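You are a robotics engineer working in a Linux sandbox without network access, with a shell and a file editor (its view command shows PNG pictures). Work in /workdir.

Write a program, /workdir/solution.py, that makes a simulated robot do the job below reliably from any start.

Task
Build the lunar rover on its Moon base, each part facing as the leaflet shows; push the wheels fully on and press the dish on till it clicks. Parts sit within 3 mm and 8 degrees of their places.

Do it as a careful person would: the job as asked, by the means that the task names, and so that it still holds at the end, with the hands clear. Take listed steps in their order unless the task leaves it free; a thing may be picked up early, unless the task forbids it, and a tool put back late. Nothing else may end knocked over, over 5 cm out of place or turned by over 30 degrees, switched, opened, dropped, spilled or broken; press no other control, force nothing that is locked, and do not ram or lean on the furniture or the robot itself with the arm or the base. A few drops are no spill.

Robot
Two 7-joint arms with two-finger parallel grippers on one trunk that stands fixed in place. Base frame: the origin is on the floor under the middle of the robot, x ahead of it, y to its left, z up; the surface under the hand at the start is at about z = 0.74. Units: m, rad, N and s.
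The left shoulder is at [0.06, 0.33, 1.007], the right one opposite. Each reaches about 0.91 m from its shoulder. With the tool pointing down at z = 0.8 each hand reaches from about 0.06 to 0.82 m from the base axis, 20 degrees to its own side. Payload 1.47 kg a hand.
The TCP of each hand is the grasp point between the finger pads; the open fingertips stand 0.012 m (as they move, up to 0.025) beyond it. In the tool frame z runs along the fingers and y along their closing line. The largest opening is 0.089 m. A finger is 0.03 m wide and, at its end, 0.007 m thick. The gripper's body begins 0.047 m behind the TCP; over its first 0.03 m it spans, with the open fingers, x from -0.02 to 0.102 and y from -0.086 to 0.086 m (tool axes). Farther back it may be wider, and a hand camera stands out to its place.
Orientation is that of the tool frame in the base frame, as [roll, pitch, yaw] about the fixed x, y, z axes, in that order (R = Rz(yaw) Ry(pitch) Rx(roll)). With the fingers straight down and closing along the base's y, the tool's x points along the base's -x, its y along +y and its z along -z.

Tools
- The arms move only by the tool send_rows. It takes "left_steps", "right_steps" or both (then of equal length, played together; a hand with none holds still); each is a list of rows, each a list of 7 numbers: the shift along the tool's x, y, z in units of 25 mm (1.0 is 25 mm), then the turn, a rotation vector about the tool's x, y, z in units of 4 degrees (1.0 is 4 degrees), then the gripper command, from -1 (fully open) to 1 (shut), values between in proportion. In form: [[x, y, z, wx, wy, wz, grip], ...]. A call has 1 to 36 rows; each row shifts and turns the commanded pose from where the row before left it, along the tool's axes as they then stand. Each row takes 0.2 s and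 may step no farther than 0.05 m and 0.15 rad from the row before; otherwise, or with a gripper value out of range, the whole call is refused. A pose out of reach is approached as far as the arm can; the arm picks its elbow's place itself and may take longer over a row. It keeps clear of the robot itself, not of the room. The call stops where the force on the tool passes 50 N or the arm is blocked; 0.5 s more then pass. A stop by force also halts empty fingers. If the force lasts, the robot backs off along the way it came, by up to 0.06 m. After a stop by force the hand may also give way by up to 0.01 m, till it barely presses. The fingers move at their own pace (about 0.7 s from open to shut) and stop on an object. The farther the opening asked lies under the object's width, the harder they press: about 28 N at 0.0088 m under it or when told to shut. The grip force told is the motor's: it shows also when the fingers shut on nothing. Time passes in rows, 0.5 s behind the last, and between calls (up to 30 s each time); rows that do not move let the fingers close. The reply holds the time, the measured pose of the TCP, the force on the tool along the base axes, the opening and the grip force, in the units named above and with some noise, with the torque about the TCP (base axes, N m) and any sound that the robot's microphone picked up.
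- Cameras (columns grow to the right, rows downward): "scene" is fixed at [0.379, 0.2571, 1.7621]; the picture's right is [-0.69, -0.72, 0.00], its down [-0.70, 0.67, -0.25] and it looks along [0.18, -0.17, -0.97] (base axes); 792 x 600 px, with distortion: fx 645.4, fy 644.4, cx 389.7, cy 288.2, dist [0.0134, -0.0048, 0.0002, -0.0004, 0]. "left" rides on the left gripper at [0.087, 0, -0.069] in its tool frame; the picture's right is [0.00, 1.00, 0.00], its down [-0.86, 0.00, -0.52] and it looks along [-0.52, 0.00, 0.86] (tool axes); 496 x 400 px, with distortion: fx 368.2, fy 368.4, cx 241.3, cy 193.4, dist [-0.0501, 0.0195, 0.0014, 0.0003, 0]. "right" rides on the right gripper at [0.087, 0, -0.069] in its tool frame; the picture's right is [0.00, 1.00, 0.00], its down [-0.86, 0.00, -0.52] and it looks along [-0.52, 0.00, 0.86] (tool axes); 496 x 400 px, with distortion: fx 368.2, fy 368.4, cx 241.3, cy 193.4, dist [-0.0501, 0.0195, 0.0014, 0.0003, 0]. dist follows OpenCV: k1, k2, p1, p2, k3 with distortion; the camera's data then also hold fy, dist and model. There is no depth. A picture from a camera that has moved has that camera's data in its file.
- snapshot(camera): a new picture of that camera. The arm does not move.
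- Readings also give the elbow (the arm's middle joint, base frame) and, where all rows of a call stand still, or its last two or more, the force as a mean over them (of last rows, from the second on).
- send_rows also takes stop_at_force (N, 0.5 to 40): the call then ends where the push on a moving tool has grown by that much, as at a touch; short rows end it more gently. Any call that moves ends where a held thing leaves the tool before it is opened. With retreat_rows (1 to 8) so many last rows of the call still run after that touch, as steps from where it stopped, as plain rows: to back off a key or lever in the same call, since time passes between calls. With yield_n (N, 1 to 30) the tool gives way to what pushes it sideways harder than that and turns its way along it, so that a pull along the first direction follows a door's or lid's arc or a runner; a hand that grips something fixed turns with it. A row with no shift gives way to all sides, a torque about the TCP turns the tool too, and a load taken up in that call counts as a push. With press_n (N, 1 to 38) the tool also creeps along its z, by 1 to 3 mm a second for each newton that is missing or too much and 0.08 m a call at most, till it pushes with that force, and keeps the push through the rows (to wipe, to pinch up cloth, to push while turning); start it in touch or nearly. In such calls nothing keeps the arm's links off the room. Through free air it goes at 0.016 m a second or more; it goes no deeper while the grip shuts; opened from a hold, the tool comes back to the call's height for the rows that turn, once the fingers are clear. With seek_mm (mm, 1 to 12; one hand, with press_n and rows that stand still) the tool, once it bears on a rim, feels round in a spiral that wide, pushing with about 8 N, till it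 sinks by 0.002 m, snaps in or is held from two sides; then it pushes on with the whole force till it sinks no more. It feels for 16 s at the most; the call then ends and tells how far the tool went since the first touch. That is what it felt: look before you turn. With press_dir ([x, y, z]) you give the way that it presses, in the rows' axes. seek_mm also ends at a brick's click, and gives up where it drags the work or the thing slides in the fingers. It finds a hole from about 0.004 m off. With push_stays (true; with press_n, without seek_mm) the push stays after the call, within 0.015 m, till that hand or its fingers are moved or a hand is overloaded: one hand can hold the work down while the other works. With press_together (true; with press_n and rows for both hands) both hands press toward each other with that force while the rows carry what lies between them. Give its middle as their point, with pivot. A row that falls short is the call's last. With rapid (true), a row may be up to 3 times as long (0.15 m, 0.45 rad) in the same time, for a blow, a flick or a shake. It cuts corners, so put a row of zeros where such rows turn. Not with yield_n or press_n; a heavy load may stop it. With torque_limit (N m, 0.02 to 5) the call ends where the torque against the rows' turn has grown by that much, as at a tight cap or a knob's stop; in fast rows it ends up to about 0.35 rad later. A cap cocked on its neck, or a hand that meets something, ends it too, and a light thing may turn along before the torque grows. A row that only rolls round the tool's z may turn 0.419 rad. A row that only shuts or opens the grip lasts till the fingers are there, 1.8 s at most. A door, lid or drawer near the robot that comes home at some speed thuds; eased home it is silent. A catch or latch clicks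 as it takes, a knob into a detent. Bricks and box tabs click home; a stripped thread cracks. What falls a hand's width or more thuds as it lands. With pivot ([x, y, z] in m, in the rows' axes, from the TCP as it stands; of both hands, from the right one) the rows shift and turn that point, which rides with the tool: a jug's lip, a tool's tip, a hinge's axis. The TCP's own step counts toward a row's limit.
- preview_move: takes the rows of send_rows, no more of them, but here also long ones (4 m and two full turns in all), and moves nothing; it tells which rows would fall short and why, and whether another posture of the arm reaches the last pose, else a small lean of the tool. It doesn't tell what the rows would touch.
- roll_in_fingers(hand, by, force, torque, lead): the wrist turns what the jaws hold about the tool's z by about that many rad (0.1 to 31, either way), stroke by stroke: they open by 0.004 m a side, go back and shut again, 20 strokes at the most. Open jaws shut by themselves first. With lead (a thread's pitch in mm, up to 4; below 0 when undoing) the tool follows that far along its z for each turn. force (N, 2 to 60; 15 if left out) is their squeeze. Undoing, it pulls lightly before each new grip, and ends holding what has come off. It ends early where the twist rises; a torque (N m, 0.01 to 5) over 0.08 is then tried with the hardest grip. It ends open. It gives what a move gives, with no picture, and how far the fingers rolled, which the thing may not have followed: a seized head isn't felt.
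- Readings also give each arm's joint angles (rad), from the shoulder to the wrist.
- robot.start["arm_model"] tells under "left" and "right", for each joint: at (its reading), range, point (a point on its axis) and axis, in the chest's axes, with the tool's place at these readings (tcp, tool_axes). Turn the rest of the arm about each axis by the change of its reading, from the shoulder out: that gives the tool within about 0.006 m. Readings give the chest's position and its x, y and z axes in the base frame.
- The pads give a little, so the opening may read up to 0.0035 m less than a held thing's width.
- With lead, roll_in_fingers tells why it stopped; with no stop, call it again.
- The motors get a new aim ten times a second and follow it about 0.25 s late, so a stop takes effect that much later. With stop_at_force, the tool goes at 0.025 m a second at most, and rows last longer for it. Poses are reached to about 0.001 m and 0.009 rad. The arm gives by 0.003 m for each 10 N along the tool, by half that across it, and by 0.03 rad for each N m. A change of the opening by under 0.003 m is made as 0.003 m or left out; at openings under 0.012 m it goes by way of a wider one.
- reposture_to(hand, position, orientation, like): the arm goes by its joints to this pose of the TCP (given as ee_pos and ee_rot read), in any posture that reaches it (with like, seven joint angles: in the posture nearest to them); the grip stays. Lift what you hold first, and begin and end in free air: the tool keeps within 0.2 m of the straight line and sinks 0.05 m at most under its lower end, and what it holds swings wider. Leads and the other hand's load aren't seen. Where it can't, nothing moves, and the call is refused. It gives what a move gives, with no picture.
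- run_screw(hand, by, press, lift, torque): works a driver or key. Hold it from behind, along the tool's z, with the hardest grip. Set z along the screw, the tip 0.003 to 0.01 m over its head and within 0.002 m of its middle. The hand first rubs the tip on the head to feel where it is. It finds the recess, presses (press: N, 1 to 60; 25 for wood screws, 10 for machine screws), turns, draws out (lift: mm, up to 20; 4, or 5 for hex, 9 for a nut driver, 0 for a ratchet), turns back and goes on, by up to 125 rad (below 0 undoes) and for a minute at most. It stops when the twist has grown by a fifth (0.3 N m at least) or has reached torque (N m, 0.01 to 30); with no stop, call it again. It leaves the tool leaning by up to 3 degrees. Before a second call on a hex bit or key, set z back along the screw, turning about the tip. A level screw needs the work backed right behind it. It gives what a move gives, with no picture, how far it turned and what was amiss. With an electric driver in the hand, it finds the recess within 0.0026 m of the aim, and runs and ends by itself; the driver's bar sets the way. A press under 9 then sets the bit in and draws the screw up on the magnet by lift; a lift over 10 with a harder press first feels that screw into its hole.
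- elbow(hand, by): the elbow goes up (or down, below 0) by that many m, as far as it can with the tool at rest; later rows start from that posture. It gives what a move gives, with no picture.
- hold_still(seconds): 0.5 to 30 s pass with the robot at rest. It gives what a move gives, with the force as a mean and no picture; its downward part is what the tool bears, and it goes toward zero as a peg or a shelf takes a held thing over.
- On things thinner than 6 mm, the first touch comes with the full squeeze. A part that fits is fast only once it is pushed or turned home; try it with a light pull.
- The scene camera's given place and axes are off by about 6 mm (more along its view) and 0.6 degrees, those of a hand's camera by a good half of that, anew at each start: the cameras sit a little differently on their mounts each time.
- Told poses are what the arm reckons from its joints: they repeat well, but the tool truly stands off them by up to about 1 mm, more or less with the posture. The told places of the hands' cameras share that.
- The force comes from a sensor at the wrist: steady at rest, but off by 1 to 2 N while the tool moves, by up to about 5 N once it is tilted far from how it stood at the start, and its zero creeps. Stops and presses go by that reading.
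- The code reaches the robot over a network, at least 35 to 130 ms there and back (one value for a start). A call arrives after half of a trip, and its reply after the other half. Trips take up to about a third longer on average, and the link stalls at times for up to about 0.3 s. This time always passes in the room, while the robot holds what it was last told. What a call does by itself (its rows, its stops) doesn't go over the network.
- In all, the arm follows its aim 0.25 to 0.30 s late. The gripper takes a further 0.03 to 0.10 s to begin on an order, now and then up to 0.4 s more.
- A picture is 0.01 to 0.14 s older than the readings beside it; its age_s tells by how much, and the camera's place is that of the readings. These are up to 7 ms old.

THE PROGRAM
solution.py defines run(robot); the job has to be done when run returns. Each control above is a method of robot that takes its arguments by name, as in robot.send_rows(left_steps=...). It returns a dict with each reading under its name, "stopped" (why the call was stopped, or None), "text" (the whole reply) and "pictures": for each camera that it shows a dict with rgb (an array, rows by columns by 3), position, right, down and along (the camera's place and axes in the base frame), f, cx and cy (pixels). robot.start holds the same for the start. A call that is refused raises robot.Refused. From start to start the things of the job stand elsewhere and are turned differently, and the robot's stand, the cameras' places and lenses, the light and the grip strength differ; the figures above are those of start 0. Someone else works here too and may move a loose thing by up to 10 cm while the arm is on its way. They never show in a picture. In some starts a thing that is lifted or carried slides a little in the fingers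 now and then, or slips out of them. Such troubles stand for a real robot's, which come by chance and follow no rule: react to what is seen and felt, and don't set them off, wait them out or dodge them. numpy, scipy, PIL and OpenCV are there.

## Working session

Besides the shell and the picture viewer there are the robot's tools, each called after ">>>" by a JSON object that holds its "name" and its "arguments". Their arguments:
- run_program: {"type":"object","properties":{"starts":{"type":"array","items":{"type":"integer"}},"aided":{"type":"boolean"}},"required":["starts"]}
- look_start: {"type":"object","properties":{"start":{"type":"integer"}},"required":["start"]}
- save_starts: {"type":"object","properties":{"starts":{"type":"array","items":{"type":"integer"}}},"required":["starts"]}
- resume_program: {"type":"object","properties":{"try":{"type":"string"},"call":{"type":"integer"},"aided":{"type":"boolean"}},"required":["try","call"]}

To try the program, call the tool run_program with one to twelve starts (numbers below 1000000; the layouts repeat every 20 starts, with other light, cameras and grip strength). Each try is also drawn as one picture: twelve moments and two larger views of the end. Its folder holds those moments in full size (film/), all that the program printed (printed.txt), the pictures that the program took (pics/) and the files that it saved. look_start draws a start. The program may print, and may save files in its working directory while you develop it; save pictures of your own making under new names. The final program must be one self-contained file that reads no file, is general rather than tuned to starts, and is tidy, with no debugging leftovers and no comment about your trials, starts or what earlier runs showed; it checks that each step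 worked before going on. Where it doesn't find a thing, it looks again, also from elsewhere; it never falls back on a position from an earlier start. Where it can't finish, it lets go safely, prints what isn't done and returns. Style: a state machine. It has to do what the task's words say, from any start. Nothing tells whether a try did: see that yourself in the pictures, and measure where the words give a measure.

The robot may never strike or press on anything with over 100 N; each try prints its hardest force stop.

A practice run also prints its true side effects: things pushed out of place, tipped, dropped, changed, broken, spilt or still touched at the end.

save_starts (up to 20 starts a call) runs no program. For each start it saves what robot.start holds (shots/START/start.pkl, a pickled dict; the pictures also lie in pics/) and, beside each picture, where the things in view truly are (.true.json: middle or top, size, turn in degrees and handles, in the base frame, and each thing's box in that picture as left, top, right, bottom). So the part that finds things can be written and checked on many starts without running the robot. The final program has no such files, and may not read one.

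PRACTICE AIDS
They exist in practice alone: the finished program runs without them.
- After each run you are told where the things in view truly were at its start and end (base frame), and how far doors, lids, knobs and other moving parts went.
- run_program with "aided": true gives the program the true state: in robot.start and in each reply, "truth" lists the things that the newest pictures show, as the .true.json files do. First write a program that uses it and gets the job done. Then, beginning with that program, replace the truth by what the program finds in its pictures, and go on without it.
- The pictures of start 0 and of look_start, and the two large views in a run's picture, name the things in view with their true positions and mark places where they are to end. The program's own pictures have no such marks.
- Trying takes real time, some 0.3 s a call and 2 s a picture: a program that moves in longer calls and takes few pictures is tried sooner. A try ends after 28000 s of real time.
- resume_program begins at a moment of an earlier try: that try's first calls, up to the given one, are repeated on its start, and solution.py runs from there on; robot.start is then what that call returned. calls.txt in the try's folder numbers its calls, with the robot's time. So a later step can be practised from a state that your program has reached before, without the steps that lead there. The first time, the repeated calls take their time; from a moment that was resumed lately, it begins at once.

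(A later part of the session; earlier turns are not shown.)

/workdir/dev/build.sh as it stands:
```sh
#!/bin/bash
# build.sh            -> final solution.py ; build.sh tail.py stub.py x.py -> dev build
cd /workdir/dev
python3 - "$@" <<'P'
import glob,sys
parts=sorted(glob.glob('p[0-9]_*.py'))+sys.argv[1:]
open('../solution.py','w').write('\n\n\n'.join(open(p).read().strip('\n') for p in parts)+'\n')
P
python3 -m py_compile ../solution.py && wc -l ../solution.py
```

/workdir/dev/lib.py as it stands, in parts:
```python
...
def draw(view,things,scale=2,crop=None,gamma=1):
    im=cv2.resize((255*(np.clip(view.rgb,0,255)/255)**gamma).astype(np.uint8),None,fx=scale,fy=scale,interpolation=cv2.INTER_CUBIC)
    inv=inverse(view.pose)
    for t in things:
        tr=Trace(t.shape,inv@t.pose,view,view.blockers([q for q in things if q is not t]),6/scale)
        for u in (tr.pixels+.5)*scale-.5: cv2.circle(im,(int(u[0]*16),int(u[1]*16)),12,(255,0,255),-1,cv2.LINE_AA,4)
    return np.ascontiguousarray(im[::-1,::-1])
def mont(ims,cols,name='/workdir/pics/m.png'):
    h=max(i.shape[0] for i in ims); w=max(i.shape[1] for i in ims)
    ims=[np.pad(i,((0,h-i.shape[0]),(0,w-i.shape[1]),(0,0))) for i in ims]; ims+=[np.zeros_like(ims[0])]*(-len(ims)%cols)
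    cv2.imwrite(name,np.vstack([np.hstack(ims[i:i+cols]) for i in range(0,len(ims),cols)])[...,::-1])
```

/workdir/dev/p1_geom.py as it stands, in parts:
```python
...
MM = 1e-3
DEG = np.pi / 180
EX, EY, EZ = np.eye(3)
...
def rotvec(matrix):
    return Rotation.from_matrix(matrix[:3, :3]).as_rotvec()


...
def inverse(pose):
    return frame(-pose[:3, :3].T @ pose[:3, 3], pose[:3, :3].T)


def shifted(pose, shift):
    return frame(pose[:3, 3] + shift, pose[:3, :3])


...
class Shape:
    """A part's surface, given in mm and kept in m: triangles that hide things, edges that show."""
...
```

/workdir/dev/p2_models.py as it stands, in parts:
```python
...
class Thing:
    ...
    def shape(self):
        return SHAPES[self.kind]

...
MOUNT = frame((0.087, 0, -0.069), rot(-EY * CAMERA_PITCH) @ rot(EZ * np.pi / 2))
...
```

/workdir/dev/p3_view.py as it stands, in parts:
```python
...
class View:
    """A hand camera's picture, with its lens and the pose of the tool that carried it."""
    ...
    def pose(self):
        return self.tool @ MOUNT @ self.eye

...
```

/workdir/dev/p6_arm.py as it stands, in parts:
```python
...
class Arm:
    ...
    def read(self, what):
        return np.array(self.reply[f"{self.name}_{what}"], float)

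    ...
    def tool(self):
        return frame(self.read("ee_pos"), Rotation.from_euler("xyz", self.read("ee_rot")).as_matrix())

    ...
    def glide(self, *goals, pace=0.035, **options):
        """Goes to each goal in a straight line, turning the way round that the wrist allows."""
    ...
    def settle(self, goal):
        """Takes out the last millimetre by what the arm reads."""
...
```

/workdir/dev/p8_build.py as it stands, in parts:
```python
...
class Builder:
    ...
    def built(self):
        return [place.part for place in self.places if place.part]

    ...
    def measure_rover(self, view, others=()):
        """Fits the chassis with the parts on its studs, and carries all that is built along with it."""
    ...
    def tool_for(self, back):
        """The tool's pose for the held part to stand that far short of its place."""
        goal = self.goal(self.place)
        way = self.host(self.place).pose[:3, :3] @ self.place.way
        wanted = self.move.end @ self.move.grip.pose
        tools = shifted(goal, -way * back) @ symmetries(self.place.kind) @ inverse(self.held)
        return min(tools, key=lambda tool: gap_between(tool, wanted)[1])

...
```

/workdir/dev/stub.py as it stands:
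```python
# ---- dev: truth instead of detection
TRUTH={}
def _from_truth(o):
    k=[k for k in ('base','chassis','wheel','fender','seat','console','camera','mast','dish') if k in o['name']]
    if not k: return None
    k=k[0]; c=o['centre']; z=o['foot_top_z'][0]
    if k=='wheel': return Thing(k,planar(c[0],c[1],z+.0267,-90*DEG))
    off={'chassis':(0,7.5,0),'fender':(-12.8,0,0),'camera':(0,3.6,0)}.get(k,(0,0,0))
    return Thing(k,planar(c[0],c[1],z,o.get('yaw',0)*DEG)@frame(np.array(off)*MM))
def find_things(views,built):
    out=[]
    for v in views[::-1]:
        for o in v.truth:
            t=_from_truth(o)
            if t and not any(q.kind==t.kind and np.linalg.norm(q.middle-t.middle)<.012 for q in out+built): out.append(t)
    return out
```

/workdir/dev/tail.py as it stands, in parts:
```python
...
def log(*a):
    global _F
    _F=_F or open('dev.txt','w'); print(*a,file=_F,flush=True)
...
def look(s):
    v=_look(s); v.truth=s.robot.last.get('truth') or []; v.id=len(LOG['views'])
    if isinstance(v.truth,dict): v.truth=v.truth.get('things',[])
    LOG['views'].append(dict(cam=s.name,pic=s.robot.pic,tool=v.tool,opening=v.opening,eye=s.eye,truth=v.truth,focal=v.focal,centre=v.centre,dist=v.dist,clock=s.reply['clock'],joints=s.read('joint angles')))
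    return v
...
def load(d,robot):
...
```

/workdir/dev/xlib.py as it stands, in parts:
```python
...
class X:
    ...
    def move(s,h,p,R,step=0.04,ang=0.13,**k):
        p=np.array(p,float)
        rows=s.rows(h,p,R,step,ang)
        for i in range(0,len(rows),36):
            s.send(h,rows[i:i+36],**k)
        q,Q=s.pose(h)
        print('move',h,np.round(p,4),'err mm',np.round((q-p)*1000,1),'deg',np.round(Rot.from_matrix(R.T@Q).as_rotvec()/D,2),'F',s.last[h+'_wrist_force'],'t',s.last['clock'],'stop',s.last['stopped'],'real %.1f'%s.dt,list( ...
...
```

```bash
cd /workdir; cut -c1-230 runs/007_start2/dev.txt | head -120
```

```text
#0 t0 r0 SURVEY  
#12 t0 r13 CHOOSE  
#12 t0 r13 APPROACH chassis left [519. 377. 744.] cost 1.1 w85 lean 0/0 roll 176/314
   v4 approach sup 0.71 moved [-0.6  0.2 -0.7] [0.  0.1 0.4]
#16 t0 r22 GRASP chassis 
   #19 t31 l 12 {'stop_at_force': 4} [0.5126, 0.3774, 0.7763] F [0.3, -0.1, 0.0] o 0.0889  
   v5 grasp sup 0.66 moved [-0.1  0.   0.1] [ 0.2 -0.1  0. ]
#22 t0 r30 CARRY chassis 
#24 t42 r39 ALIGN chassis 
   v6 measure_held sup 0.64 moved [-0.  0.  0.] [ 0.3 -0.   0. ]
   v7 measure_host sup 0.60 moved [-1.1 -0.6 -0.1] [-0.1  0.   0.1]
   v7 measure_host sup 0.48 moved [-1.5 -0.1 -0.5] [-0.  -0.1 -0.2]
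   #30 t48 l 8 {'stop_at_force': 4} [0.5044, 0.0648, 0.8081] F [0.1, 0.0, -1.1] o 0.085  
   v8 measure_held sup 0.64 moved [-0.  0.  0.] [ 0.3 -0.   0. ]
   v9 measure_host sup 0.58 moved [-1.6 -1.  -0.1] [-0.   0.   0.1]
   v9 measure_host sup 0.48 moved [-0.8 -0.8 -0.3] [-0.1 -0.1  0.1]
   #40 t56 l 2 {'stop_at_force': 4} [0.5044, 0.065, 0.8068] F [0.1, 0.0, -1.1] o 0.085  
#40 t56 r57 INSERT chassis 
   #41 t58 l 12 {'stop_at_force': 4} [0.5041, 0.0647, 0.8016] F [0.1, 0.1, -1.2] o 0.085 stopped in row 6 (left hand): the force on the tool changed by as much as was asked; the commanded pose now lies on the row's line, as far al
   #42 t75 l 3 {'press_n': 8, 'seek_mm': 4, 'press_dir': [0.006945463515912053, 0.0012851140464629897, 0.999975054198075]} [0.4933, 0.0653, 0.7875] F [7.6, -7.8, 6.3] o 0.085  {'the left tool went since the first touch': [-0.0109,
#42 t75 r81 RELEASE chassis off [-10.7   2.7  -0.6] [-0.2 -0.2  0.8]
   SHORT left [ 7.2 -3.9  7.4] [ 0.4  0.3 -0.4] [ 0.724  0.297 -0.19   2.11   0.089  0.738  2.292] ght_finger_force: 0.0
right_joint angles: [1.707, -0.267, -0.639, 2.236, -0.414, 0.995, -2.073]
right_elbow: [0.0961, -0.362, 1.301]
left joints allow a turn about the tool's z of: [6.109, -0.873]
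chest position: [0.0001, 0.0001, 1.007]
chest axes: [[1.0, 0.0, 0.0], [0.0, 1.0, 0.0], [0.0, 0.0, 1.0]]
   v10 release sup 0.14 moved [-2.9  1.6 -0.8] [0.8 0.3 0.1]
#47 t0 r88 CHOOSE chassis 
#47 t0 r90 APPROACH wheel left [ 445. -140.  771.] cost 3.6 w53 lean 0/1 roll 321/223
   v11 approach sup 0.80 moved [-0.6  1.1 -0.5] [-0. -0. -0.]
#51 t0 r98 GRASP wheel 
   #54 t97 l 13 {'stop_at_force': 4} [0.4442, -0.1503, 0.782] F [0.0, 0.0, 0.0] o 0.0641  
   v12 grasp sup 0.66 moved [ 0.  -0.4  0.1] [ 0.2 -0.   0.2]
#61 t0 r110 CARRY wheel 
#62 t108 r114 ALIGN wheel 
   v13 measure_held sup 0.69 moved [ 0.  -0.1  0.1] [-0.3  0.3  0.2]
   v13 measure_rover sup 0.80 moved [-7.7  2.3 -0.5] [0.1 0.1 0.2]
   #66 t114 l 15 {'stop_at_force': 4} [0.3892, 0.1189, 0.7958] F [0.1, 0.2, 0.1] o 0.0529  
   v14 measure_held sup 0.66 moved [ 0.  -0.1  0.2] [-0.3  0.4  0.2]
   v14 measure_rover sup 0.71 moved [ 0.   0.1 -0.3] [ 0.2 -0.  -0. ]
   #74 t122 l 2 {'stop_at_force': 4} [0.392, 0.1196, 0.796] F [0.0, -0.1, -0.1] o 0.0529  
#75 t123 r131 INSERT wheel 
   #76 t126 l 14 {'stop_at_force': 6} [0.4141, 0.1242, 0.7966] F [-3.1, 0.1, 1.2] o 0.0529  
#76 t126 r136 RELEASE wheel off [-0.3  0.1 -0. ] [-0.4 -0.1 -0.3]
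   v15 measure_rover sup 0.78 moved [-0.1 -0.4 -0.4] [ 0.1  0.  -0.4]
   v15 release sup 0.77 moved [-0.1  0.1 -0.2] [ 0.6 -1.1 -0.2]
#81 t0 r141 CHOOSE wheel 
#81 t0 r142 APPROACH wheel left [ 445. -190.  771.] cost 3.5 w53 lean 0/0 roll 324/33
   v16 approach sup 0.84 moved [-0.5  0.8 -0.4] [-0. -0.  0.]
#84 t0 r148 GRASP wheel 
   #91 t148 l 14 {'stop_at_force': 4} [0.4447, -0.2001, 0.7807] F [-0.2, -0.2, -0.1] o 0.0641  
   v17 grasp sup 0.65 moved [-0.   0.2 -0.3] [ 0.  -0.   0.1]
#95 t0 r160 CARRY wheel 
#96 t159 r170 ALIGN wheel 
   v18 measure_held sup 0.78 moved [-0.5 -0.   0.8] [-0.4  0.5  0.1]
   v18 measure_rover sup 0.81 moved [-1.2 -0.4 -0.2] [0.1 0.  0.1]
   #100 t166 l 16 {'stop_at_force': 4} [0.563, 0.1577, 0.7975] F [0.1, 0.1, 0.2] o 0.0529  
   v19 measure_held sup 0.68 moved [-0.5 -0.   0.8] [-0.3  0.7  0.1]
   v19 measure_rover sup 0.73 moved [-0.1 -0.   0.1] [ 0.   0.3 -0. ]
   #105 t170 l 2 {'stop_at_force': 4} [0.5627, 0.157, 0.7968] F [0.0, 0.2, -0.2] o 0.0529  
#105 t170 r183 INSERT wheel 
   #106 t174 l 14 {'stop_at_force': 6} [0.539, 0.1521, 0.7974] F [0.5, 0.4, 0.3] o 0.0529  
#106 t174 r188 RELEASE wheel off [-1.1 -0.2 -0.6] [-0.2  0.3  0.1]
   v20 measure_rover sup 0.84 moved [-0.1 -0.3 -0.3] [0.1 0.1 0.8]
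   v20 release sup 0.80 moved [ 0.4 -0.1 -0.3] [-0.7  0.1 -0.2]
#111 t0 r193 CHOOSE wheel 
#111 t0 r194 APPROACH wheel right [ 445. -240.  771.] cost 3.5 w53 lean 0/0 roll 285/206
   v21 approach sup 0.79 moved [-0.1 -0.  -0.4] [-0.  0. -0.]
#115 t0 r204 GRASP wheel 
   #118 t196 r 12 {'stop_at_force': 4} [0.4454, -0.2296, 0.7783] F [-0.5, -0.2, -0.5] o 0.0641  
   v22 grasp sup 0.58 moved [-0.   0.2  0. ] [-0.2  0.  -0. ]
#123 t0 r214 CARRY wheel 
#124 t205 r219 ALIGN wheel 
   v23 measure_held sup 0.68 moved [-0.1 -0.   0.2] [0.  0.3 0. ]
   v23 measure_rover sup 0.76 moved [ 1.7  0.6 -0.1] [ 0.  -0.4  0.1]
   #128 t211 r 16 {'stop_at_force': 4} [0.4206, -0.0148, 0.7939] F [-0.3, -0.2, -0.6] o 0.0529  
   v24 measure_held sup 0.60 moved [-0.  -0.   0.3] [0.  0.5 0. ]
   v24 measure_rover sup 0.71 moved [ 0.2 -0.2  0.9] [ 0.3 -0.6 -0.1]
   #133 t216 r 2 {'stop_at_force': 4} [0.4215, -0.015, 0.793] F [-0.5, 0.0, -0.6] o 0.0529  
#133 t216 r232 INSERT wheel 
   #134 t217 r 14 {'stop_at_force': 6} [0.4263, -0.0142, 0.793] F [-0.5, 0.1, 0.0] o 0.0529 stopped in row 5 (right hand): the force on the tool changed by as much as was asked; the commanded pose now lies on the row's line, as fa
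   #135 t226 r 3 {'press_n': 8, 'seek_mm': 4, 'press_dir': [0.9999850031545774, -0.005252532181806012, -0.001550603899028322]} [0.4529, -0.008, 0.7949] F [-1.1, -0.1, -0.8] o 0.0529 stopped in row 3 (right hand): it sank and bears
#135 t226 r253 RELEASE wheel off [ 8.7 -0.5  1.2] [-0.7  0.9  0.3]
   v25 measure_rover sup 0.66 moved [ 5.6  0.8 -0.6] [-0.  -0.1  1.7]
   v25 release sup 0.71 moved [0.  0.5 0.5] [ 0.2 -1.2 -0.2]
#140 t0 r258 CHOOSE wheel 
#140 t0 r258 APPROACH wheel right [ 445. -290.  771.] cost 3.6 w53 lean 0/0 roll 278/19
   v26 approach sup 0.79 moved [ 0.1  0.1 -0. ] [-0.  -0.  -0.1]
#143 t0 r263 GRASP wheel 
   #146 t243 r 14 {'stop_at_force': 4} [0.4454, -0.2788, 0.7816] F [-0.4, -0.1, -0.4] o 0.0637  
   v27 grasp sup 0.59 moved [-0.1 -0.  -0.2] [-0.2 -0.  -0. ]
#149 t0 r272 CARRY wheel 
#151 t255 r284 ALIGN wheel 
   v28 measure_held sup 0.14 moved [ 1.8  0.1 -3.4] [-0.2 -3.2 -0.2]
#153 t0 r286 LOST wheel 
#153 t0 r286 SURVEY wheel 
   #162 t278 r 18  [0.4789, -0.0113, 1.0503] F [-0.1, 0.1, -0.1] o 0.0889  {'heard': 'thud, thud'}
#167 t0 r314 CHOOSE wheel 
#167 t0 r317 APPROACH wheel right [ 301. -470. 1013.] cost 3.7 w53 lean 0/0 roll 242/19
   v33 approach sup 0.11 moved [3.5 8.7 0. ] [-0.   0.   0.2]
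#170 t0 r326 SURVEY wheel 
#185 t0 r347 CHOOSE wheel 
#185 t0 r347 SURVEY wheel 
#199 t0 r366 CHOOSE wheel 
#199 t0 r366 SURVEY wheel 
#213 t0 r385 CHOOSE wheel 
#213 t0 r385 SURVEY wheel 
#227 t0 r405 CHOOSE wheel 
#227 t0 r405 SURVEY wheel 
#241 t0 r426 CHOOSE wheel 
#241 t0 r426 SURVEY wheel 
#255 t0 r445 CHOOSE wheel 
#255 t0 r445 SURVEY wheel 
#269 t0 r464 CHOOSE wheel 
#269 t0 r464 GIVE_UP wheel 
```

View /workdir/runs/007_start2/film.png

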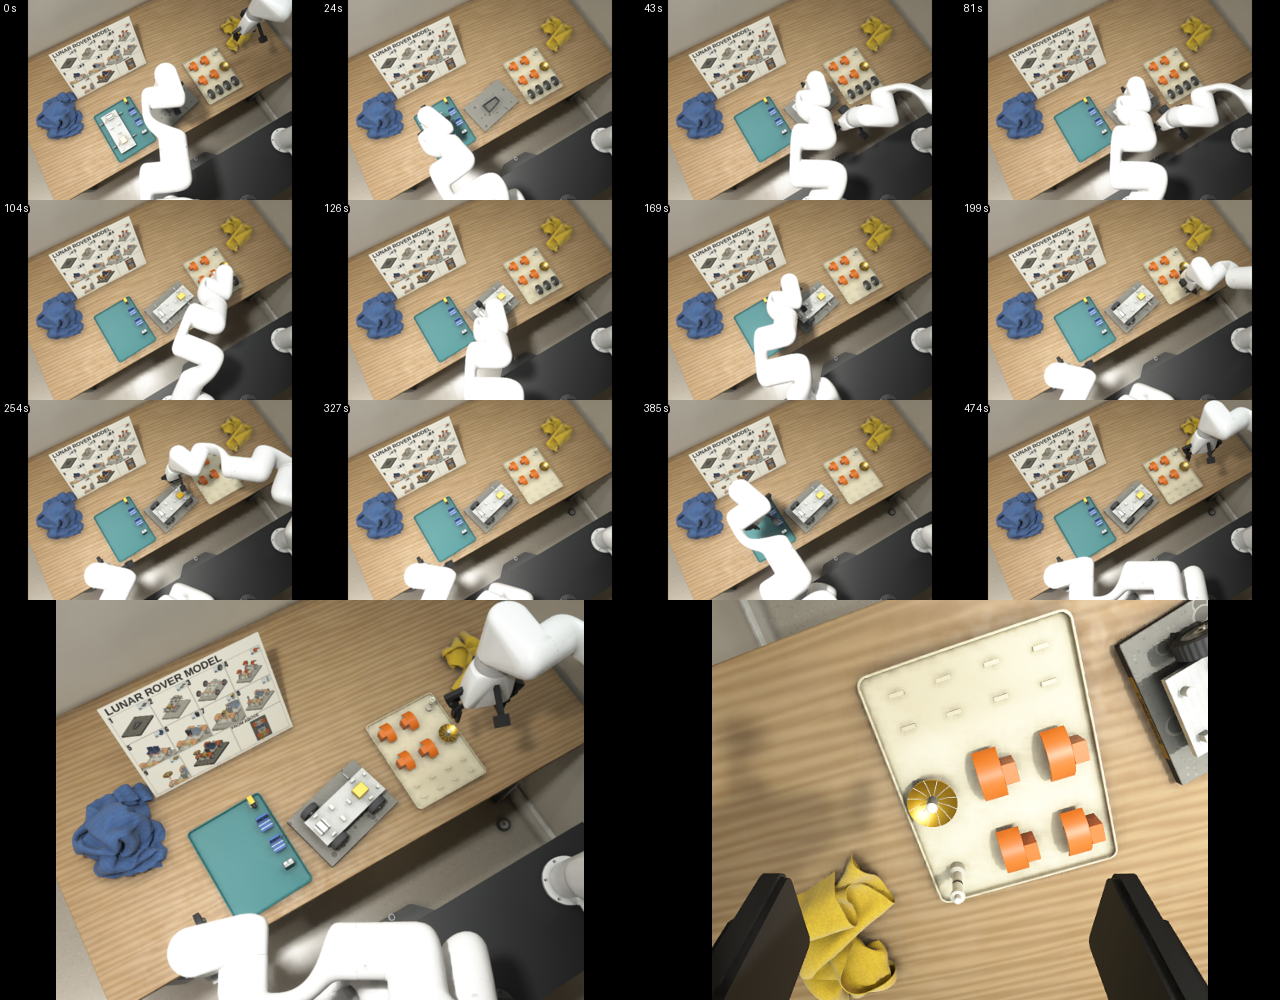

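```bash
cd /workdir/dev; ls ../runs/007_start2/pics | head -8; cat >> lib.py <<'E'
class Run:
    def __init__(s,name):
        s.dir=sorted(glob.glob(f'/workdir/runs/{name}*'))[0]; s.log=pickle.load(open(s.dir+'/log.pkl','rb'))
        s.pics=[f for f in sorted(glob.glob(s.dir+'/pics/*.png')) if not os.path.basename(f).startswith('000')]
        s.pics=s.pics[len(s.pics)-max(v['pic'] for v in s.log['views']):]
    def view(s,i):
        d=s.log['views'][i]; C=d['tool']@MOUNT
        p=dict(rgb=cv2.imread(s.pics[d['pic']-1])[...,::-1],f=d['focal'][0],fy=d['focal'][1],cx=d['centre'][0],cy=d['centre'][1],dist=d['dist'],right=C[:3,0],down=C[:3,1],along=C[:3,2])
        eye=d['eye'] if not np.allclose(d['eye'],np.eye(4)) else [v['eye'] for v in s.log['views'] if v['cam']==d['cam']][-1]
        v=View(p,d['tool'][:3,3],d['opening'],eye); v.truth=d['truth']; v.id=i; v.cam=d['cam']; return v
    def fits(s,i):
        out=[]
        for f in s.log['fits']:
            if f['view']==i:
                sh=Shape(); sh.__dict__.update(f['shape']); out.append(type('F',(),dict(f,shape=sh,others=[Thing(*o) for o in f['others']]))())
        return out
E
cat > show.py <<'E'
from lib import *
r=Run(sys.argv[1]); ids=eval(sys.argv[2]); cols=int(sys.argv[3]); sc=float(sys.argv[4]); ims=[]
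for i in ids:
    v=r.view(i); im=draw(v,r.fits(i) if len(sys.argv)<6 else [],sc,gamma=.8)
    cv2.putText(im,'v%d '%i+' '.join('%.2f'%f.support for f in r.fits(i)),(5,im.shape[0]-8),0,.6,(255,255,0),2); ims.append(im)
mont(ims,cols)
E
python3 show.py 007 "[7,9,10,27,28,24]" 3 1.3
```

```text
000_left.json
000_left.png
000_right.json
000_right.png
000_scene.json
000_scene.png
003_left.json
003_left.png
```

View /workdir/pics/m.png

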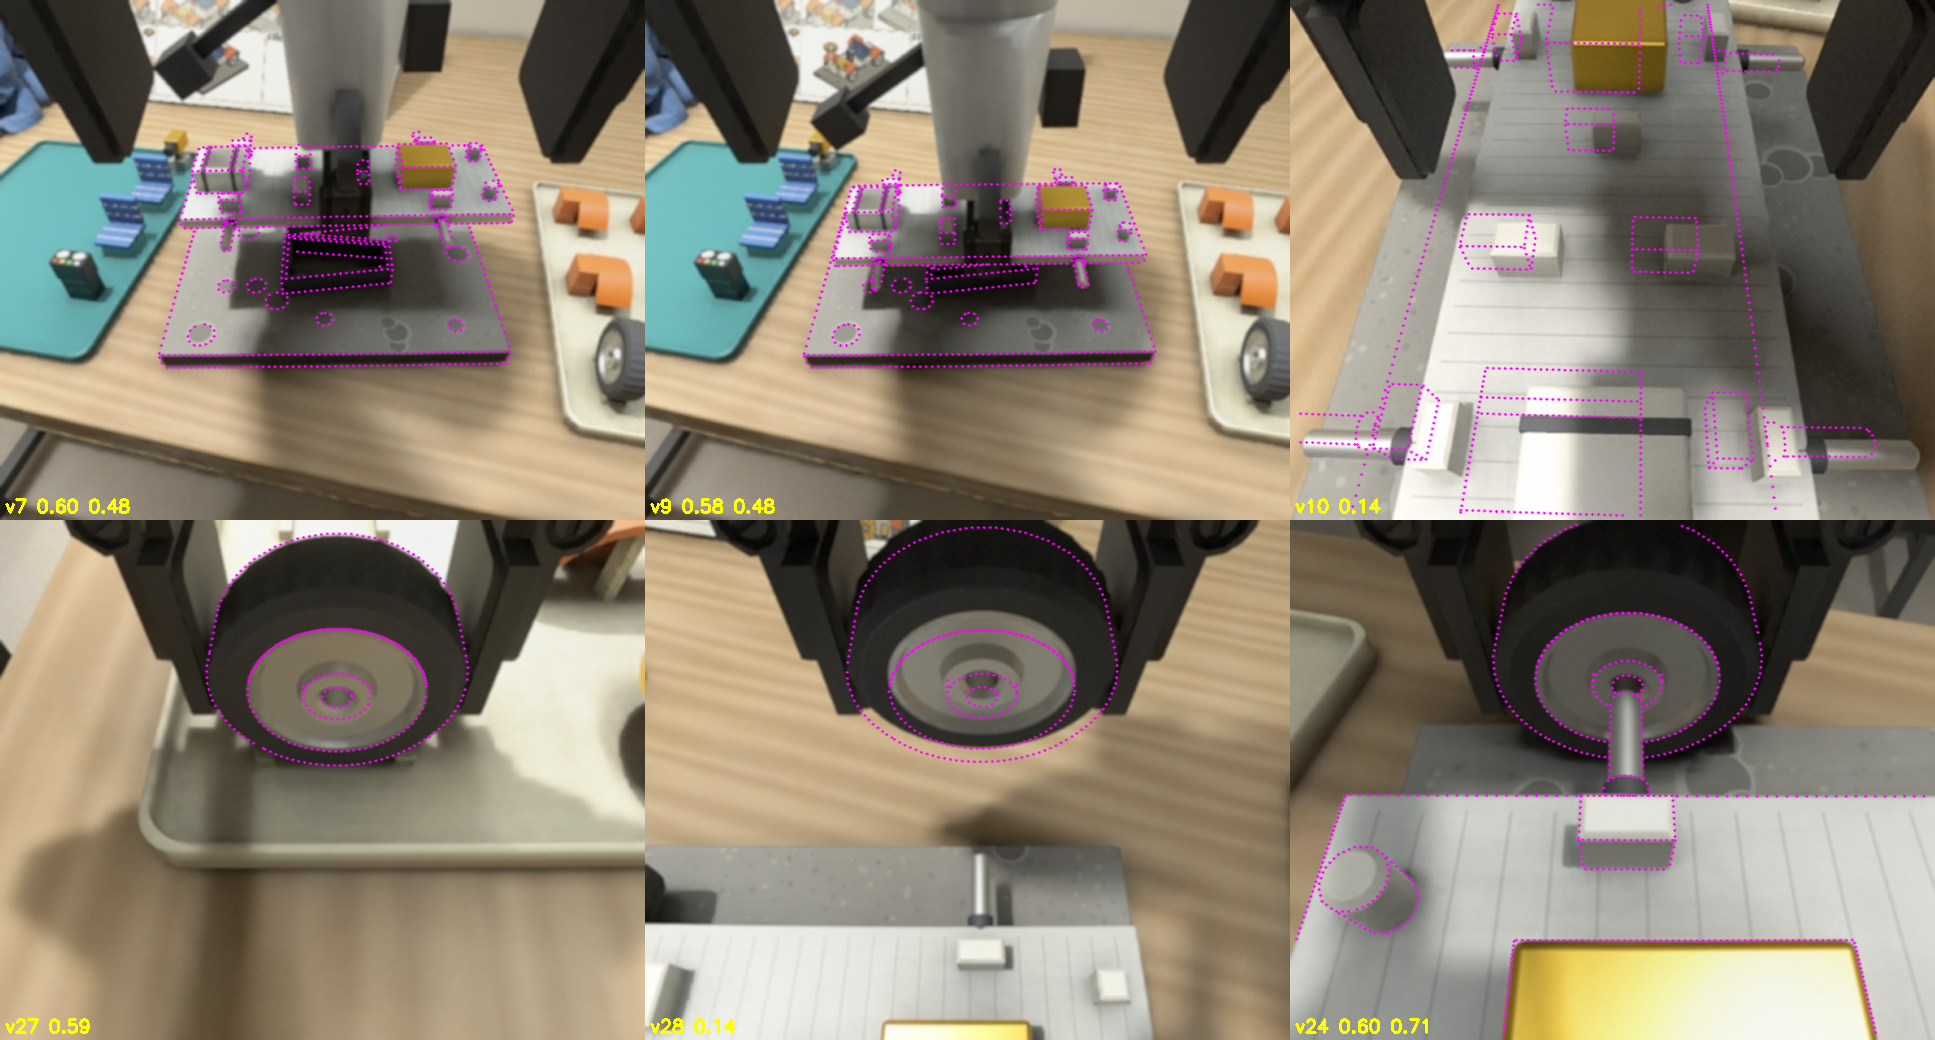

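```bash
cd /workdir/dev; cat > x1.py <<'E'
RESUME=('007_start2',40)
def HOOK(b,state):
    arm=b.move.arm
    def raw(d,n=1,**o):
        R=arm.tool[:3,:3]; row=[*(R.T@np.array(d)*1e-3/n/.025).tolist(),0,0,0,arm.grip]
        arm.reply=arm.robot.send_rows(left_steps=[row]*n,**o)
    p0=arm.tool[:3,3].copy(); r0=arm.tool
    def rep(t): log(t,((arm.tool[:3,3]-p0)*1e3).round(1),(rotvec(inverse(r0)@arm.tool)*1e3).round(0),arm.read('wrist_force'),arm.read('wrist_torque'),arm.read('joint angles'),(arm.reply['stopped'] or '')[:60])
    raw([0,0,5]); rep('up5')
    for k in range(10): raw([0.25,0,0]); rep('x+.25')
    for k in range(10): raw([-0.25,0,0]); rep('x-.25')
    for k in range(3):
        raw([0,0,4]); rep('up4'); raw([0,0,-4]); rep('down4'); arm.reply=arm.robot.hold_still(seconds=1); rep('still')
    raw([0,0,-5]); rep('gate')
    for k in range(8): raw([0,0,-1]); rep('down1')
    raw([0,0,8]); rep('gate')
    raw([0,0,-20],10,yield_n=2,stop_at_force=10); rep('yield')
    log(arm.reply['text'][:600])
    arm.look()
E
./build.sh stub.py tail.py x1.py
```

```text
1305 ../solution.py
```

>>> {"name": "resume_program", "arguments": {"try": "007_start2", "call": 40}}

```text
start 2: the program ran to its end; ended at 96 s after 43 calls; force stops 0; side effects: rv chassis is still touched; picture: runs/008_start2/film.png
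truly, at the start (base frame, m): moon base middle [0.503, 0.07, 0.756], turned 13.0 degrees; rover chassis middle [0.512, 0.377, 0.77], turned -88.0 degrees; rover wheel middle [0.445, -0.14, 0.77], turned -106.0 degrees; orange fender middle [0.535, -0.143, 0.758], turned -90.0 degrees; rover wheel middle [0.445, -0.19, 0.77], turned -106.0 degrees; orange fender middle [0.535, -0.216, 0.758], turned -90.0 degrees; rover wheel middle [0.445, -0.24, 0.77], turned -106.0 degrees; orange fender middle [0.63, -0.143, 0.758], turned -90.0 degrees; rover wheel middle [0.445, -0.29, 0.77], turned -106.0 degrees; orange fender middle [0.63, -0.216, 0.758], turned -90.0 degrees; blue rover seat middle [0.504, 0.265, 0.767], turned -88.0 degrees; blue rover seat middle [0.569, 0.267, 0.767], turned -88.0 degrees; black console middle [0.444, 0.265, 0.764], turned -88.0 degrees; gold camera middle [0.633, 0.27, 0.763], turned -88.0 degrees; antenna mast middle [0.64, -0.293, 0.777], turned -90.0 degrees; gold dish antenna middle [0.545, -0.291, 0.761], turned -90.0 degrees
truly, at the end (base frame, m): moon base middle [0.503, 0.07, 0.756], turned 13.0 degrees; rover chassis middle [0.505, 0.063, 0.782], turned 13.0 degrees; rover wheel middle [0.445, -0.14, 0.77], turned -106.0 degrees; orange fender middle [0.535, -0.143, 0.758], turned -90.0 degrees; rover wheel middle [0.445, -0.19, 0.77], turned -106.0 degrees; orange fender middle [0.535, -0.216, 0.758], turned -90.0 degrees; rover wheel middle [0.445, -0.24, 0.77], turned -106.0 degrees; orange fender middle [0.63, -0.143, 0.758], turned -90.0 degrees; rover wheel middle [0.445, -0.29, 0.77], turned -106.0 degrees; orange fender middle [0.63, -0.216, 0.758], turned -90.0 degrees; blue rover seat middle [0.504, 0.265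, 0.767], turned -88.0 degrees; blue rover seat middle [0.569, 0.268, 0.767], turned -88.0 degrees; black console middle [0.444, 0.265, 0.764], turned -88.0 degrees; gold camera middle [0.633, 0.27, 0.763], turned -88.0 degrees; antenna mast middle [0.64, -0.293, 0.777], turned -90.0 degrees; gold dish antenna middle [0.545, -0.291, 0.761], turned -90.0 degrees
real 43 s, calls 83, pics 1
```

```bash
cd /workdir; cut -c1-200 $(ls -d runs/* | tail -1)/dev.txt
```

```text
up5 [0.  0.  5.3] [0. 0. 0.] [ 0.1  0.  -1.2] [-0.01  0.02  0.01] [ 0.703  0.37  -0.175  2.047  0.099  0.724  2.258] 
x+.25 [-0.1  0.   5. ] [0. 0. 0.] [ 0.3  0.1 -1.3] [-0.02  0.04  0.  ] [ 0.703  0.37  -0.173  2.047  0.099  0.724  2.257] 
x+.25 [-0.1 -0.1  5. ] [0. 0. 0.] [ 0.3  0.1 -1.3] [-0.02  0.05  0.01] [ 0.703  0.37  -0.173  2.047  0.099  0.724  2.257] 
x+.25 [-0.1  0.   5. ] [0. 0. 0.] [ 0.1  0.2 -1.3] [-0.03  0.02  0.  ] [ 0.703  0.37  -0.173  2.047  0.099  0.724  2.257] 
x+.25 [-0.1  0.   5. ] [0. 0. 0.] [ 0.1  0.  -1.3] [-0.01  0.02  0.  ] [ 0.703  0.37  -0.173  2.047  0.099  0.724  2.257] 
x+.25 [ 0.8 -0.4  5. ] [0. 0. 0.] [ 0.   0.  -1.3] [0.   0.   0.01] [ 0.702  0.374 -0.173  2.042  0.099  0.726  2.257] 
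x+.25 [ 0.8 -0.4  4.9] [0. 0. 0.] [-0.1  0.1 -1.3] [-0.01 -0.01  0.01] [ 0.703  0.374 -0.173  2.044  0.099  0.726  2.257] 
x+.25 [ 0.8 -0.4  4.9] [0. 0. 0.] [ 0.   0.3 -1.3] [-0.04 -0.01  0.01] [ 0.703  0.374 -0.173  2.044  0.099  0.726  2.257] 
x+.25 [ 0.8 -0.4  4.9] [0. 0. 0.] [-0.1  0.  -1.2] [ 0.   -0.01  0.01] [ 0.703  0.374 -0.173  2.044  0.099  0.726  2.257] 
x+.25 [ 1.5 -1.   4.5] [0. 0. 0.] [-0.1  0.2 -1.4] [-0.03 -0.02  0.01] [ 0.702  0.377 -0.173  2.039  0.101  0.726  2.257] 
x+.25 [ 1.5 -1.1  4.6] [0. 0. 0.] [ 0.   0.2 -1.3] [-0.03  0.    0.01] [ 0.702  0.377 -0.173  2.039  0.101  0.726  2.257] 
x-.25 [ 1.5 -1.   4.6] [0. 0. 0.] [-0.2  0.1 -1.3] [-0.01 -0.03  0.01] [ 0.702  0.377 -0.173  2.039  0.101  0.726  2.257] 
x-.25 [ 1.5 -1.   4.6] [0. 0. 0.] [-0.1  0.  -1.2] [-0.01 -0.02  0.01] [ 0.702  0.377 -0.173  2.039  0.101  0.726  2.257] 
x-.25 [ 1.5 -1.   4.6] [0. 0. 0.] [ 0.   0.1 -1.4] [-0.01  0.01  0.01] [ 0.702  0.377 -0.173  2.039  0.101  0.726  2.257] 
x-.25 [ 0.7 -0.4  5.4] [0. 0. 0.] [ 0.1  0.2 -1.4] [-0.03  0.01  0.01] [ 0.703  0.372 -0.173  2.044  0.099  0.726  2.257] 
x-.25 [ 0.6 -0.4  5.2] [0. 0. 0.] [ 0.1  0.1 -1.3] [-0.01  0.02  0.01] [ 0.703  0.372 -0.173  2.044  0.099  0.726  2.257] 
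x-.25 [ 0.7 -0.4  5.3] [0. 0. 0.] [ 0.1  0.2 -1.2] [-0.03  0.01  0.01] [ 0.703  0.372 -0.173  2.044  0.099  0.726  2.257] 
x-.25 [ 0.7 -0.4  5.3] [0. 0. 0.] [ 0.1  0.1 -1.1] [-0.02  0.01  0.  ] [ 0.703  0.372 -0.173  2.044  0.099  0.726  2.257] 
x-.25 [ 0.6 -0.4  5.3] [0. 0. 0.] [ 0.1  0.  -1.5] [0.   0.02 0.  ] [ 0.703  0.372 -0.173  2.044  0.099  0.726  2.257] 
x-.25 [-0.3  0.1  5. ] [0. 0. 0.] [ 0.2  0.  -1.4] [0.   0.03 0.  ] [ 0.703  0.37  -0.175  2.047  0.099  0.724  2.257] 
x-.25 [-0.3  0.1  4.9] [0. 0. 0.] [ 0.  -0.2 -1.1] [0.03 0.   0.  ] [ 0.703  0.37  -0.173  2.047  0.099  0.724  2.257] 
up4 [-0.6  0.3  8.7] [0. 0. 0.] [ 0.2  0.  -1.4] [0.   0.04 0.  ] [ 0.703  0.361 -0.175  2.047  0.098  0.733  2.258] 
down4 [-0.3  0.4  5.3] [0. 0. 0.] [ 0.1 -0.2 -1.2] [0.02 0.01 0.01] [ 0.703  0.37  -0.175  2.049  0.099  0.724  2.257] 
still [-0.4  0.5  5.5] [0. 0. 0.] [ 0.1  0.  -1.2] [0.   0.02 0.01] [ 0.703  0.368 -0.175  2.049  0.099  0.724  2.257] 
up4 [-0.6  0.6  9.1] [0. 0. 0.] [ 0.1  0.  -1.3] [0.   0.01 0.  ] [ 0.703  0.36  -0.175  2.047  0.096  0.735  2.258] 
down4 [-0.3  0.3  5.2] [0. 0. 0.] [ 0.   0.  -1.4] [-0.01  0.    0.  ] [ 0.703  0.37  -0.175  2.049  0.099  0.724  2.257] 
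still [-0.3  0.4  5.3] [0. 0. 0.] [ 0.1  0.  -1.3] [-0.01  0.02  0.01] [ 0.703  0.368 -0.175  2.049  0.099  0.724  2.257] 
up4 [-0.3  0.6  8.9] [0. 0. 0.] [ 0.1  0.  -1.1] [-0.01  0.02  0.01] [ 0.703  0.361 -0.175  2.047  0.098  0.735  2.258] 
down4 [-0.1  0.3  5.3] [0. 0. 0.] [ 0.2  0.1 -1. ] [-0.02  0.03  0.01] [ 0.703  0.368 -0.175  2.047  0.099  0.724  2.257] 
still [-0.1  0.2  4.9] [0. 0. 0.] [ 0.   0.1 -1. ] [-0.02  0.    0.01] [ 0.703  0.37  -0.175  2.047  0.099  0.724  2.257] 
gate [-0.1  0.3  0. ] [ 2.  0. -0.] [ 0.2  0.1 -1.3] [-0.02  0.03  0.01] [ 0.702  0.38  -0.173  2.049  0.103  0.712  2.255] 
down1 [ 0.   0.4 -1.6] [ 2.  0. -0.] [ 0.2 -0.1 -1.2] [0.01 0.02 0.01] [ 0.702  0.382 -0.171  2.051  0.103  0.709  2.255] 
down1 [ 0.   0.4 -1.9] [0. 0. 0.] [ 0.   0.1 -1.4] [-0.03  0.    0.01] [ 0.702  0.384 -0.171  2.051  0.103  0.709  2.255] 
down1 [-0.2  0.4 -2.8] [0. 0. 0.] [ 0.   0.3 -1.4] [-0.05 -0.01  0.01] [ 0.702  0.384 -0.171  2.051  0.105  0.707  2.253] 
down1 [-0.2  0.5 -4. ] [0. 0. 0.] [ 0.   0.3 -1.1] [-0.04  0.    0.02] [ 0.7    0.387 -0.171  2.053  0.105  0.702  2.253] 
down1 [-0.2  0.5 -4.3] [0. 0. 0.] [-0.1  0.1 -1.1] [-0.02 -0.02  0.02] [ 0.7    0.389 -0.171  2.053  0.105  0.702  2.253] 
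down1 [-0.5  0.3 -6.1] [ 2.  0. -0.] [-0.5 -0.4 -0.9] [-0.02  0.01  0.01] [ 0.7    0.393 -0.169  2.053  0.106  0.698  2.251] 
down1 [-0.6  0.3 -6.5] [0. 0. 0.] [-0.2 -0.2 -1.1] [-0.01  0.01  0.04] [ 0.7    0.393 -0.169  2.053  0.106  0.696  2.253] 
down1 [-0.6  0.1 -8.4] [0. 0. 0.] [ 0.   0.  -1.1] [-0.02  0.02  0.01] [ 0.7    0.396 -0.169  2.054  0.108  0.693  2.253] 
gate [-0.6  0.5 -0.9] [ 2.  0. -0.] [ 0.   0.  -1.1] [0.   0.   0.01] [ 0.702  0.38  -0.173  2.051  0.103  0.71   2.255] 
   #81 t95 l 10 {'yield_n': 2, 'stop_at_force': 10} [0.5041, 0.0648, 0.7886] F [-0.5, 0.1, 2.6] o 0.085  
yield [ -0.3  -0.2 -18.2] [2. 2. 0.] [-0.5  0.1  2.6] [ 0.12  0.1  -0.02] [ 0.698  0.419 -0.166  2.053  0.113  0.672  2.248] 
clock: 95.2
left_ee_pos: [0.5041, 0.0648, 0.7886]
left_ee_rot: [3.14, 0.005, 1.791]
left_wrist_force: [-0.5, 0.1, 2.6]
left_wrist_torque: [0.12, 0.1, -0.02]
left_opening: 0.085
left_finger_force: 27.8
left_joint angles: [0.698, 0.419, -0.166, 2.053, 0.113, 0.672, 2.248]
left_elbow: [0.1929, 0.2302, 1.2539]
right_ee_pos: [0.3248, 0.0318, 0.9928]
right_ee_rot: [3.14, 0.248, -2.932]
right_wrist_force: [-0.2, -0.2, -0.2]
right_wrist_torque: [0.02, -0.05, 0.0]
right_opening: 0.0889
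right_finger_force: 0.1
right_joint angles: [1.709, -0.267, -0.641, 2.236, -0.415, 0.995, -2.073]
right_elbow: [0.096,
```

```bash
cd /workdir/dev; cat > x1.py <<'E'
RESUME=('007_start2',133)
QUIET=('measure_held',)
def HOOK(b,state):
    arm=b.move.arm
    C0=b.built[0].pose.copy()
    def rep(t):
        P=inverse(C0)@arm.tool@b.held
        log(t,(P[:3,3]*1e3).round(1),'tilt',(np.cross(EX,P[:3,0]*np.sign(P[0,0]))/DEG).round(1),'F',(C0[:3,:3].T@arm.read('wrist_force')).round(1),(arm.reply['stopped'] or '')[:90])
    for opts in (dict(yield_n=1,stop_at_force=6),dict(yield_n=2,stop_at_force=7),dict(stop_at_force=7)):
      for dy,dz in ((0,0),(0,1),(0,2.5),(1.5,1),(0,-.7)):
        off=C0[:3,:3]@np.array([0,dy,dz])*1e-3
        gate=shifted(b.tool_for(b.place.depth+2.5*MM),off)
        arm.glide(gate); arm.settle(gate); rep('gate %s %s %s'%(opts,dy,dz))
        arm.glide(shifted(b.tool_for(-1.5*MM),off),pace=.002,**opts); rep('   in')
        back=shifted(arm.tool,-C0[:3,0]*(C0[:3,0]@(arm.tool-gate)[:3,3])); arm.aim=arm.tool
        arm.glide(back,pace=.005)
        b.measure_rover(arm.look(),[Thing('wheel',arm.tool@b.held)]); C0=b.built[0].pose.copy()
E
./build.sh stub.py tail.py x1.py
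```

```text
1303 ../solution.py
```

>>> {"name": "resume_program", "arguments": {"try": "007_start2", "call": 133}}

```text
start 2: the program ran to its end; ended at 322 s after 108 calls; force stops 0; side effects: rv wheel2 is still touched; picture: runs/009_start2/film.png
truly, at the start (base frame, m): moon base middle [0.503, 0.07, 0.756], turned 13.0 degrees; rover chassis middle [0.512, 0.377, 0.77], turned -88.0 degrees; rover wheel middle [0.445, -0.14, 0.77], turned -106.0 degrees; orange fender middle [0.535, -0.143, 0.758], turned -90.0 degrees; rover wheel middle [0.445, -0.19, 0.77], turned -106.0 degrees; orange fender middle [0.535, -0.216, 0.758], turned -90.0 degrees; rover wheel middle [0.445, -0.24, 0.77], turned -106.0 degrees; orange fender middle [0.63, -0.143, 0.758], turned -90.0 degrees; rover wheel middle [0.445, -0.29, 0.77], turned -106.0 degrees; orange fender middle [0.63, -0.216, 0.758], turned -90.0 degrees; blue rover seat middle [0.504, 0.265, 0.767], turned -88.0 degrees; blue rover seat middle [0.569, 0.267, 0.767], turned -88.0 degrees; black console middle [0.444, 0.265, 0.764], turned -88.0 degrees; gold camera middle [0.633, 0.27, 0.763], turned -88.0 degrees; antenna mast middle [0.64, -0.293, 0.777], turned -90.0 degrees; gold dish antenna middle [0.545, -0.291, 0.761], turned -90.0 degrees
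truly, at the end (base frame, m): moon base middle [0.495, 0.073, 0.756], turned 15.0 degrees; rover chassis middle [0.496, 0.066, 0.782], turned 15.0 degrees; rover wheel middle [0.423, 0.124, 0.786], turned 15.0 degrees; orange fender middle [0.535, -0.143, 0.758], turned -90.0 degrees; rover wheel middle [0.552, 0.159, 0.783], turned -165.0 degrees; orange fender middle [0.535, -0.216, 0.758], turned -90.0 degrees; rover wheel middle [0.437, -0.013, 0.793], turned -167.0 degrees; orange fender middle [0.63, -0.143, 0.758], turned -90.0 degrees; orange fender middle [0.63, -0.216, 0.758], turned -90.0 degrees; blue rover seat middle [0.504, 0.265, 0.767], turned -88.0 degrees; blue rover seat middle [0.569, 0.268, 0.767], turned -88.0 degrees; black console middle [0.444, 0.265, 0.764], turned -88.0 degrees; gold camera middle [0.633, 0.27, 0.763], turned -88.0 degrees; antenna mast middle [0.64, -0.293, 0.777], turned -90.0 degrees; gold dish antenna middle [0.545, -0.291, 0.761], turned -90.0 degrees; cream rover tray middle [0.54, -0.215, 0.755], turned -90.0 degrees
real 134 s, calls 241, pics 15
```

```bash
cd /workdir; grep -v '   #' $(ls -d runs/* | tail -1)/dev.txt | cut -c1-200
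```

```text
gate {'yield_n': 1, 'stop_at_force': 6} 0 0 [-76.8 -67.9  29.7] tilt [ 0.   0.3 -0.1] F [-0.4 -0.  -0.6] 
   in [-75.6 -67.9  29.3] tilt [-0.   0.7  0.1] F [-0.  -0.  -0.6] stopped in row 5 (right hand): the force on the tool changed by as much as was asked; the 
   v0 measure_rover sup 0.71 moved [-1.3  0.4  0.1] [ 0.1 -0.2  0.9]
gate {'yield_n': 1, 'stop_at_force': 6} 0 1 [-77.9 -68.4  30.5] tilt [ 0.  -0.2 -0.1] F [-0.5 -0.1 -0.6] 
   in [-75.2 -68.3  30. ] tilt [-0.   0.2  0.1] F [-0.4  0.  -0.6] stopped in row 5 (right hand): the force on the tool changed by as much as was asked; the 
   v1 measure_rover sup 0.71 moved [0.1 0.2 0.2] [ 0.1 -0.1  0. ]
gate {'yield_n': 1, 'stop_at_force': 6} 0 2.5 [-77.7 -68.1  32.3] tilt [-0.   0.2  0.1] F [-0.4  0.  -0.7] 
   in [-75.3 -67.8  31.5] tilt [-0.   0.6  0.2] F [-1.1 -0.  -0.4] stopped in row 5 (right hand): the force on the tool changed by as much as was asked; the 
   v2 measure_rover sup 0.71 moved [-0.1 -0.1  0.1] [ 0.1 -0.2 -0. ]
gate {'yield_n': 1, 'stop_at_force': 6} 1.5 1 [-76.9 -66.5  30.8] tilt [ 0.  -0.1  0.2] F [-0.5  0.1 -0.7] 
   in [-75.3 -66.4  30.2] tilt [-0.   0.2  0.3] F [-1.1  0.2 -0.6] stopped in row 5 (right hand): the force on the tool changed by as much as was asked; the 
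   v3 measure_rover sup 0.70 moved [-0.  -0.   0.1] [ 0.1 -0.1  0. ]
gate {'yield_n': 1, 'stop_at_force': 6} 0 -0.7 [-77.2 -68.1  28.9] tilt [-0.   0.1  0.3] F [-0.1  0.1 -0.7] 
   in [-75.3 -68.1  28.1] tilt [-0.   0.3  0.1] F [-0.9  0.1 -0.7] stopped in row 4 (right hand): the force on the tool changed by as much as was asked; the 
   v4 measure_rover sup 0.71 moved [-0.2 -0.1  0.3] [ 0.1 -0.1  0. ]
gate {'yield_n': 2, 'stop_at_force': 7} 0 0 [-77.2 -67.7  29.7] tilt [ 0.  -0.1 -0.3] F [-0.6  0.1 -0.6] 
   in [-74.8 -68.6  29.3] tilt [ 0.   0.3 -0.3] F [-0.2  0.1 -0.8] stopped in row 5 (right hand): the force on the tool changed by as much as was asked; the 
   v5 measure_rover sup 0.70 moved [0.5 0.1 0. ] [ 0.1 -0.2  0. ]
gate {'yield_n': 2, 'stop_at_force': 7} 0 1 [-77.7 -68.1  30.9] tilt [ 0.   0.1 -0.2] F [-0.4  0.1 -0.7] 
   in [-75.  -68.8  30.3] tilt [ 0.   0.4 -0.1] F [-0.3 -0.  -0.8] stopped in row 5 (right hand): the force on the tool changed by as much as was asked; the 
   v6 measure_rover sup 0.71 moved [0.5 0.1 0. ] [ 0.1 -0.2  0.1]
gate {'yield_n': 2, 'stop_at_force': 7} 0 2.5 [-77.  -67.9  33. ] tilt [ 0.  -0.   0.3] F [-0.2 -0.3 -0.2] 
   in [-75.2 -68.   31.8] tilt [-0.   0.3  0.4] F [-0.5  0.1 -0.3] stopped in row 5 (right hand): the force on the tool changed by as much as was asked; the 
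   v7 measure_rover sup 0.71 moved [-0.1 -0.  -0. ] [ 0.1 -0.1  0. ]
gate {'yield_n': 2, 'stop_at_force': 7} 1.5 1 [-76.9 -66.7  30.8] tilt [ 0.  -0.1 -0. ] F [-0.2  0.  -0.8] 
   in [-75.1 -66.9  29.9] tilt [ 0.   0.2 -0. ] F [-0.4  0.2 -0.9] stopped in row 5 (right hand): the force on the tool changed by as much as was asked; the 
   v8 measure_rover sup 0.70 moved [ 0.2 -0.   0.1] [ 0.1 -0.1  0. ]
gate {'yield_n': 2, 'stop_at_force': 7} 0 -0.7 [-77.5 -67.9  29.8] tilt [ 0.  -0.2 -0.1] F [-0.2 -0.  -0.8] 
   in [-75.2 -68.2  27.9] tilt [-0.   0.5  0.1] F [-0.3  0.1 -0.4] stopped in row 5 (right hand): the force on the tool changed by as much as was asked; the 
   v9 measure_rover sup 0.69 moved [0.6 0.2 0.2] [ 0.1 -0.1  0.2]
gate {'stop_at_force': 7} 0 0 [-77.6 -67.8  29.4] tilt [ 0.  -0.1 -0.2] F [-0.2  0.  -0.6] 
   in [-75.2 -68.3  28.9] tilt [ 0.  -0.1 -0.2] F [-0.3 -0.1 -0.5] stopped in row 5 (right hand): the force on the tool changed by as much as was asked; the 
   v10 measure_rover sup 0.69 moved [0.4 0.1 0.2] [ 0.1 -0.2  0.1]
gate {'stop_at_force': 7} 0 1 [-77.4 -67.9  30.9] tilt [ 0.   0.2 -0.4] F [-0.2  0.1 -0.3] 
   in [-75.3 -67.9  30.6] tilt [ 0.   0.5 -0.3] F [-0.4  0.  -0.5] stopped in row 5 (right hand): the force on the tool changed by as much as was asked; the 
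   v11 measure_rover sup 0.72 moved [1.3 0.1 1.1] [ 0.3 -0.6  0.3]
gate {'stop_at_force': 7} 0 2.5 [-77.1 -67.9  32.5] tilt [ 0.  -0.2  0.1] F [-0.3 -0.  -0.8] 
   in [-75.5 -67.8  32. ] tilt [-0.   0.1  0.3] F [-0.4 -0.1 -0.5] stopped in row 5 (right hand): the force on the tool changed by as much as was asked; the 
   v12 measure_rover sup 0.72 moved [-0.4 -0.1  0.3] [ 0.1 -0.1  0.1]
gate {'stop_at_force': 7} 1.5 1 [-77.7 -66.7  31.2] tilt [ 0.  -0.3 -0.3] F [-0.5 -0.3 -0.7] 
   in [-75.2 -66.3  31. ] tilt [ 0.  -0.1 -0.3] F [-1.   0.2 -0.1] stopped in row 5 (right hand): the force on the tool changed by as much as was asked; the 
   v13 measure_rover sup 0.71 moved [-0.2 -0.1  0.1] [ 0.1 -0.2  0.1]
gate {'stop_at_force': 7} 0 -0.7 [-76.8 -67.5  29.7] tilt [-0.   0.2  0.3] F [-0.3  0.1 -0.5] 
   in [-75.3 -67.4  29.4] tilt [-0.   0.2  0.3] F [-0.3  0.2 -0.4] stopped in row 5 (right hand): the force on the tool changed by as much as was asked; the 
   v14 measure_rover sup 0.68 moved [ 0.5  0.1 -0.9] [-0.7 -0.1  0.8]
```

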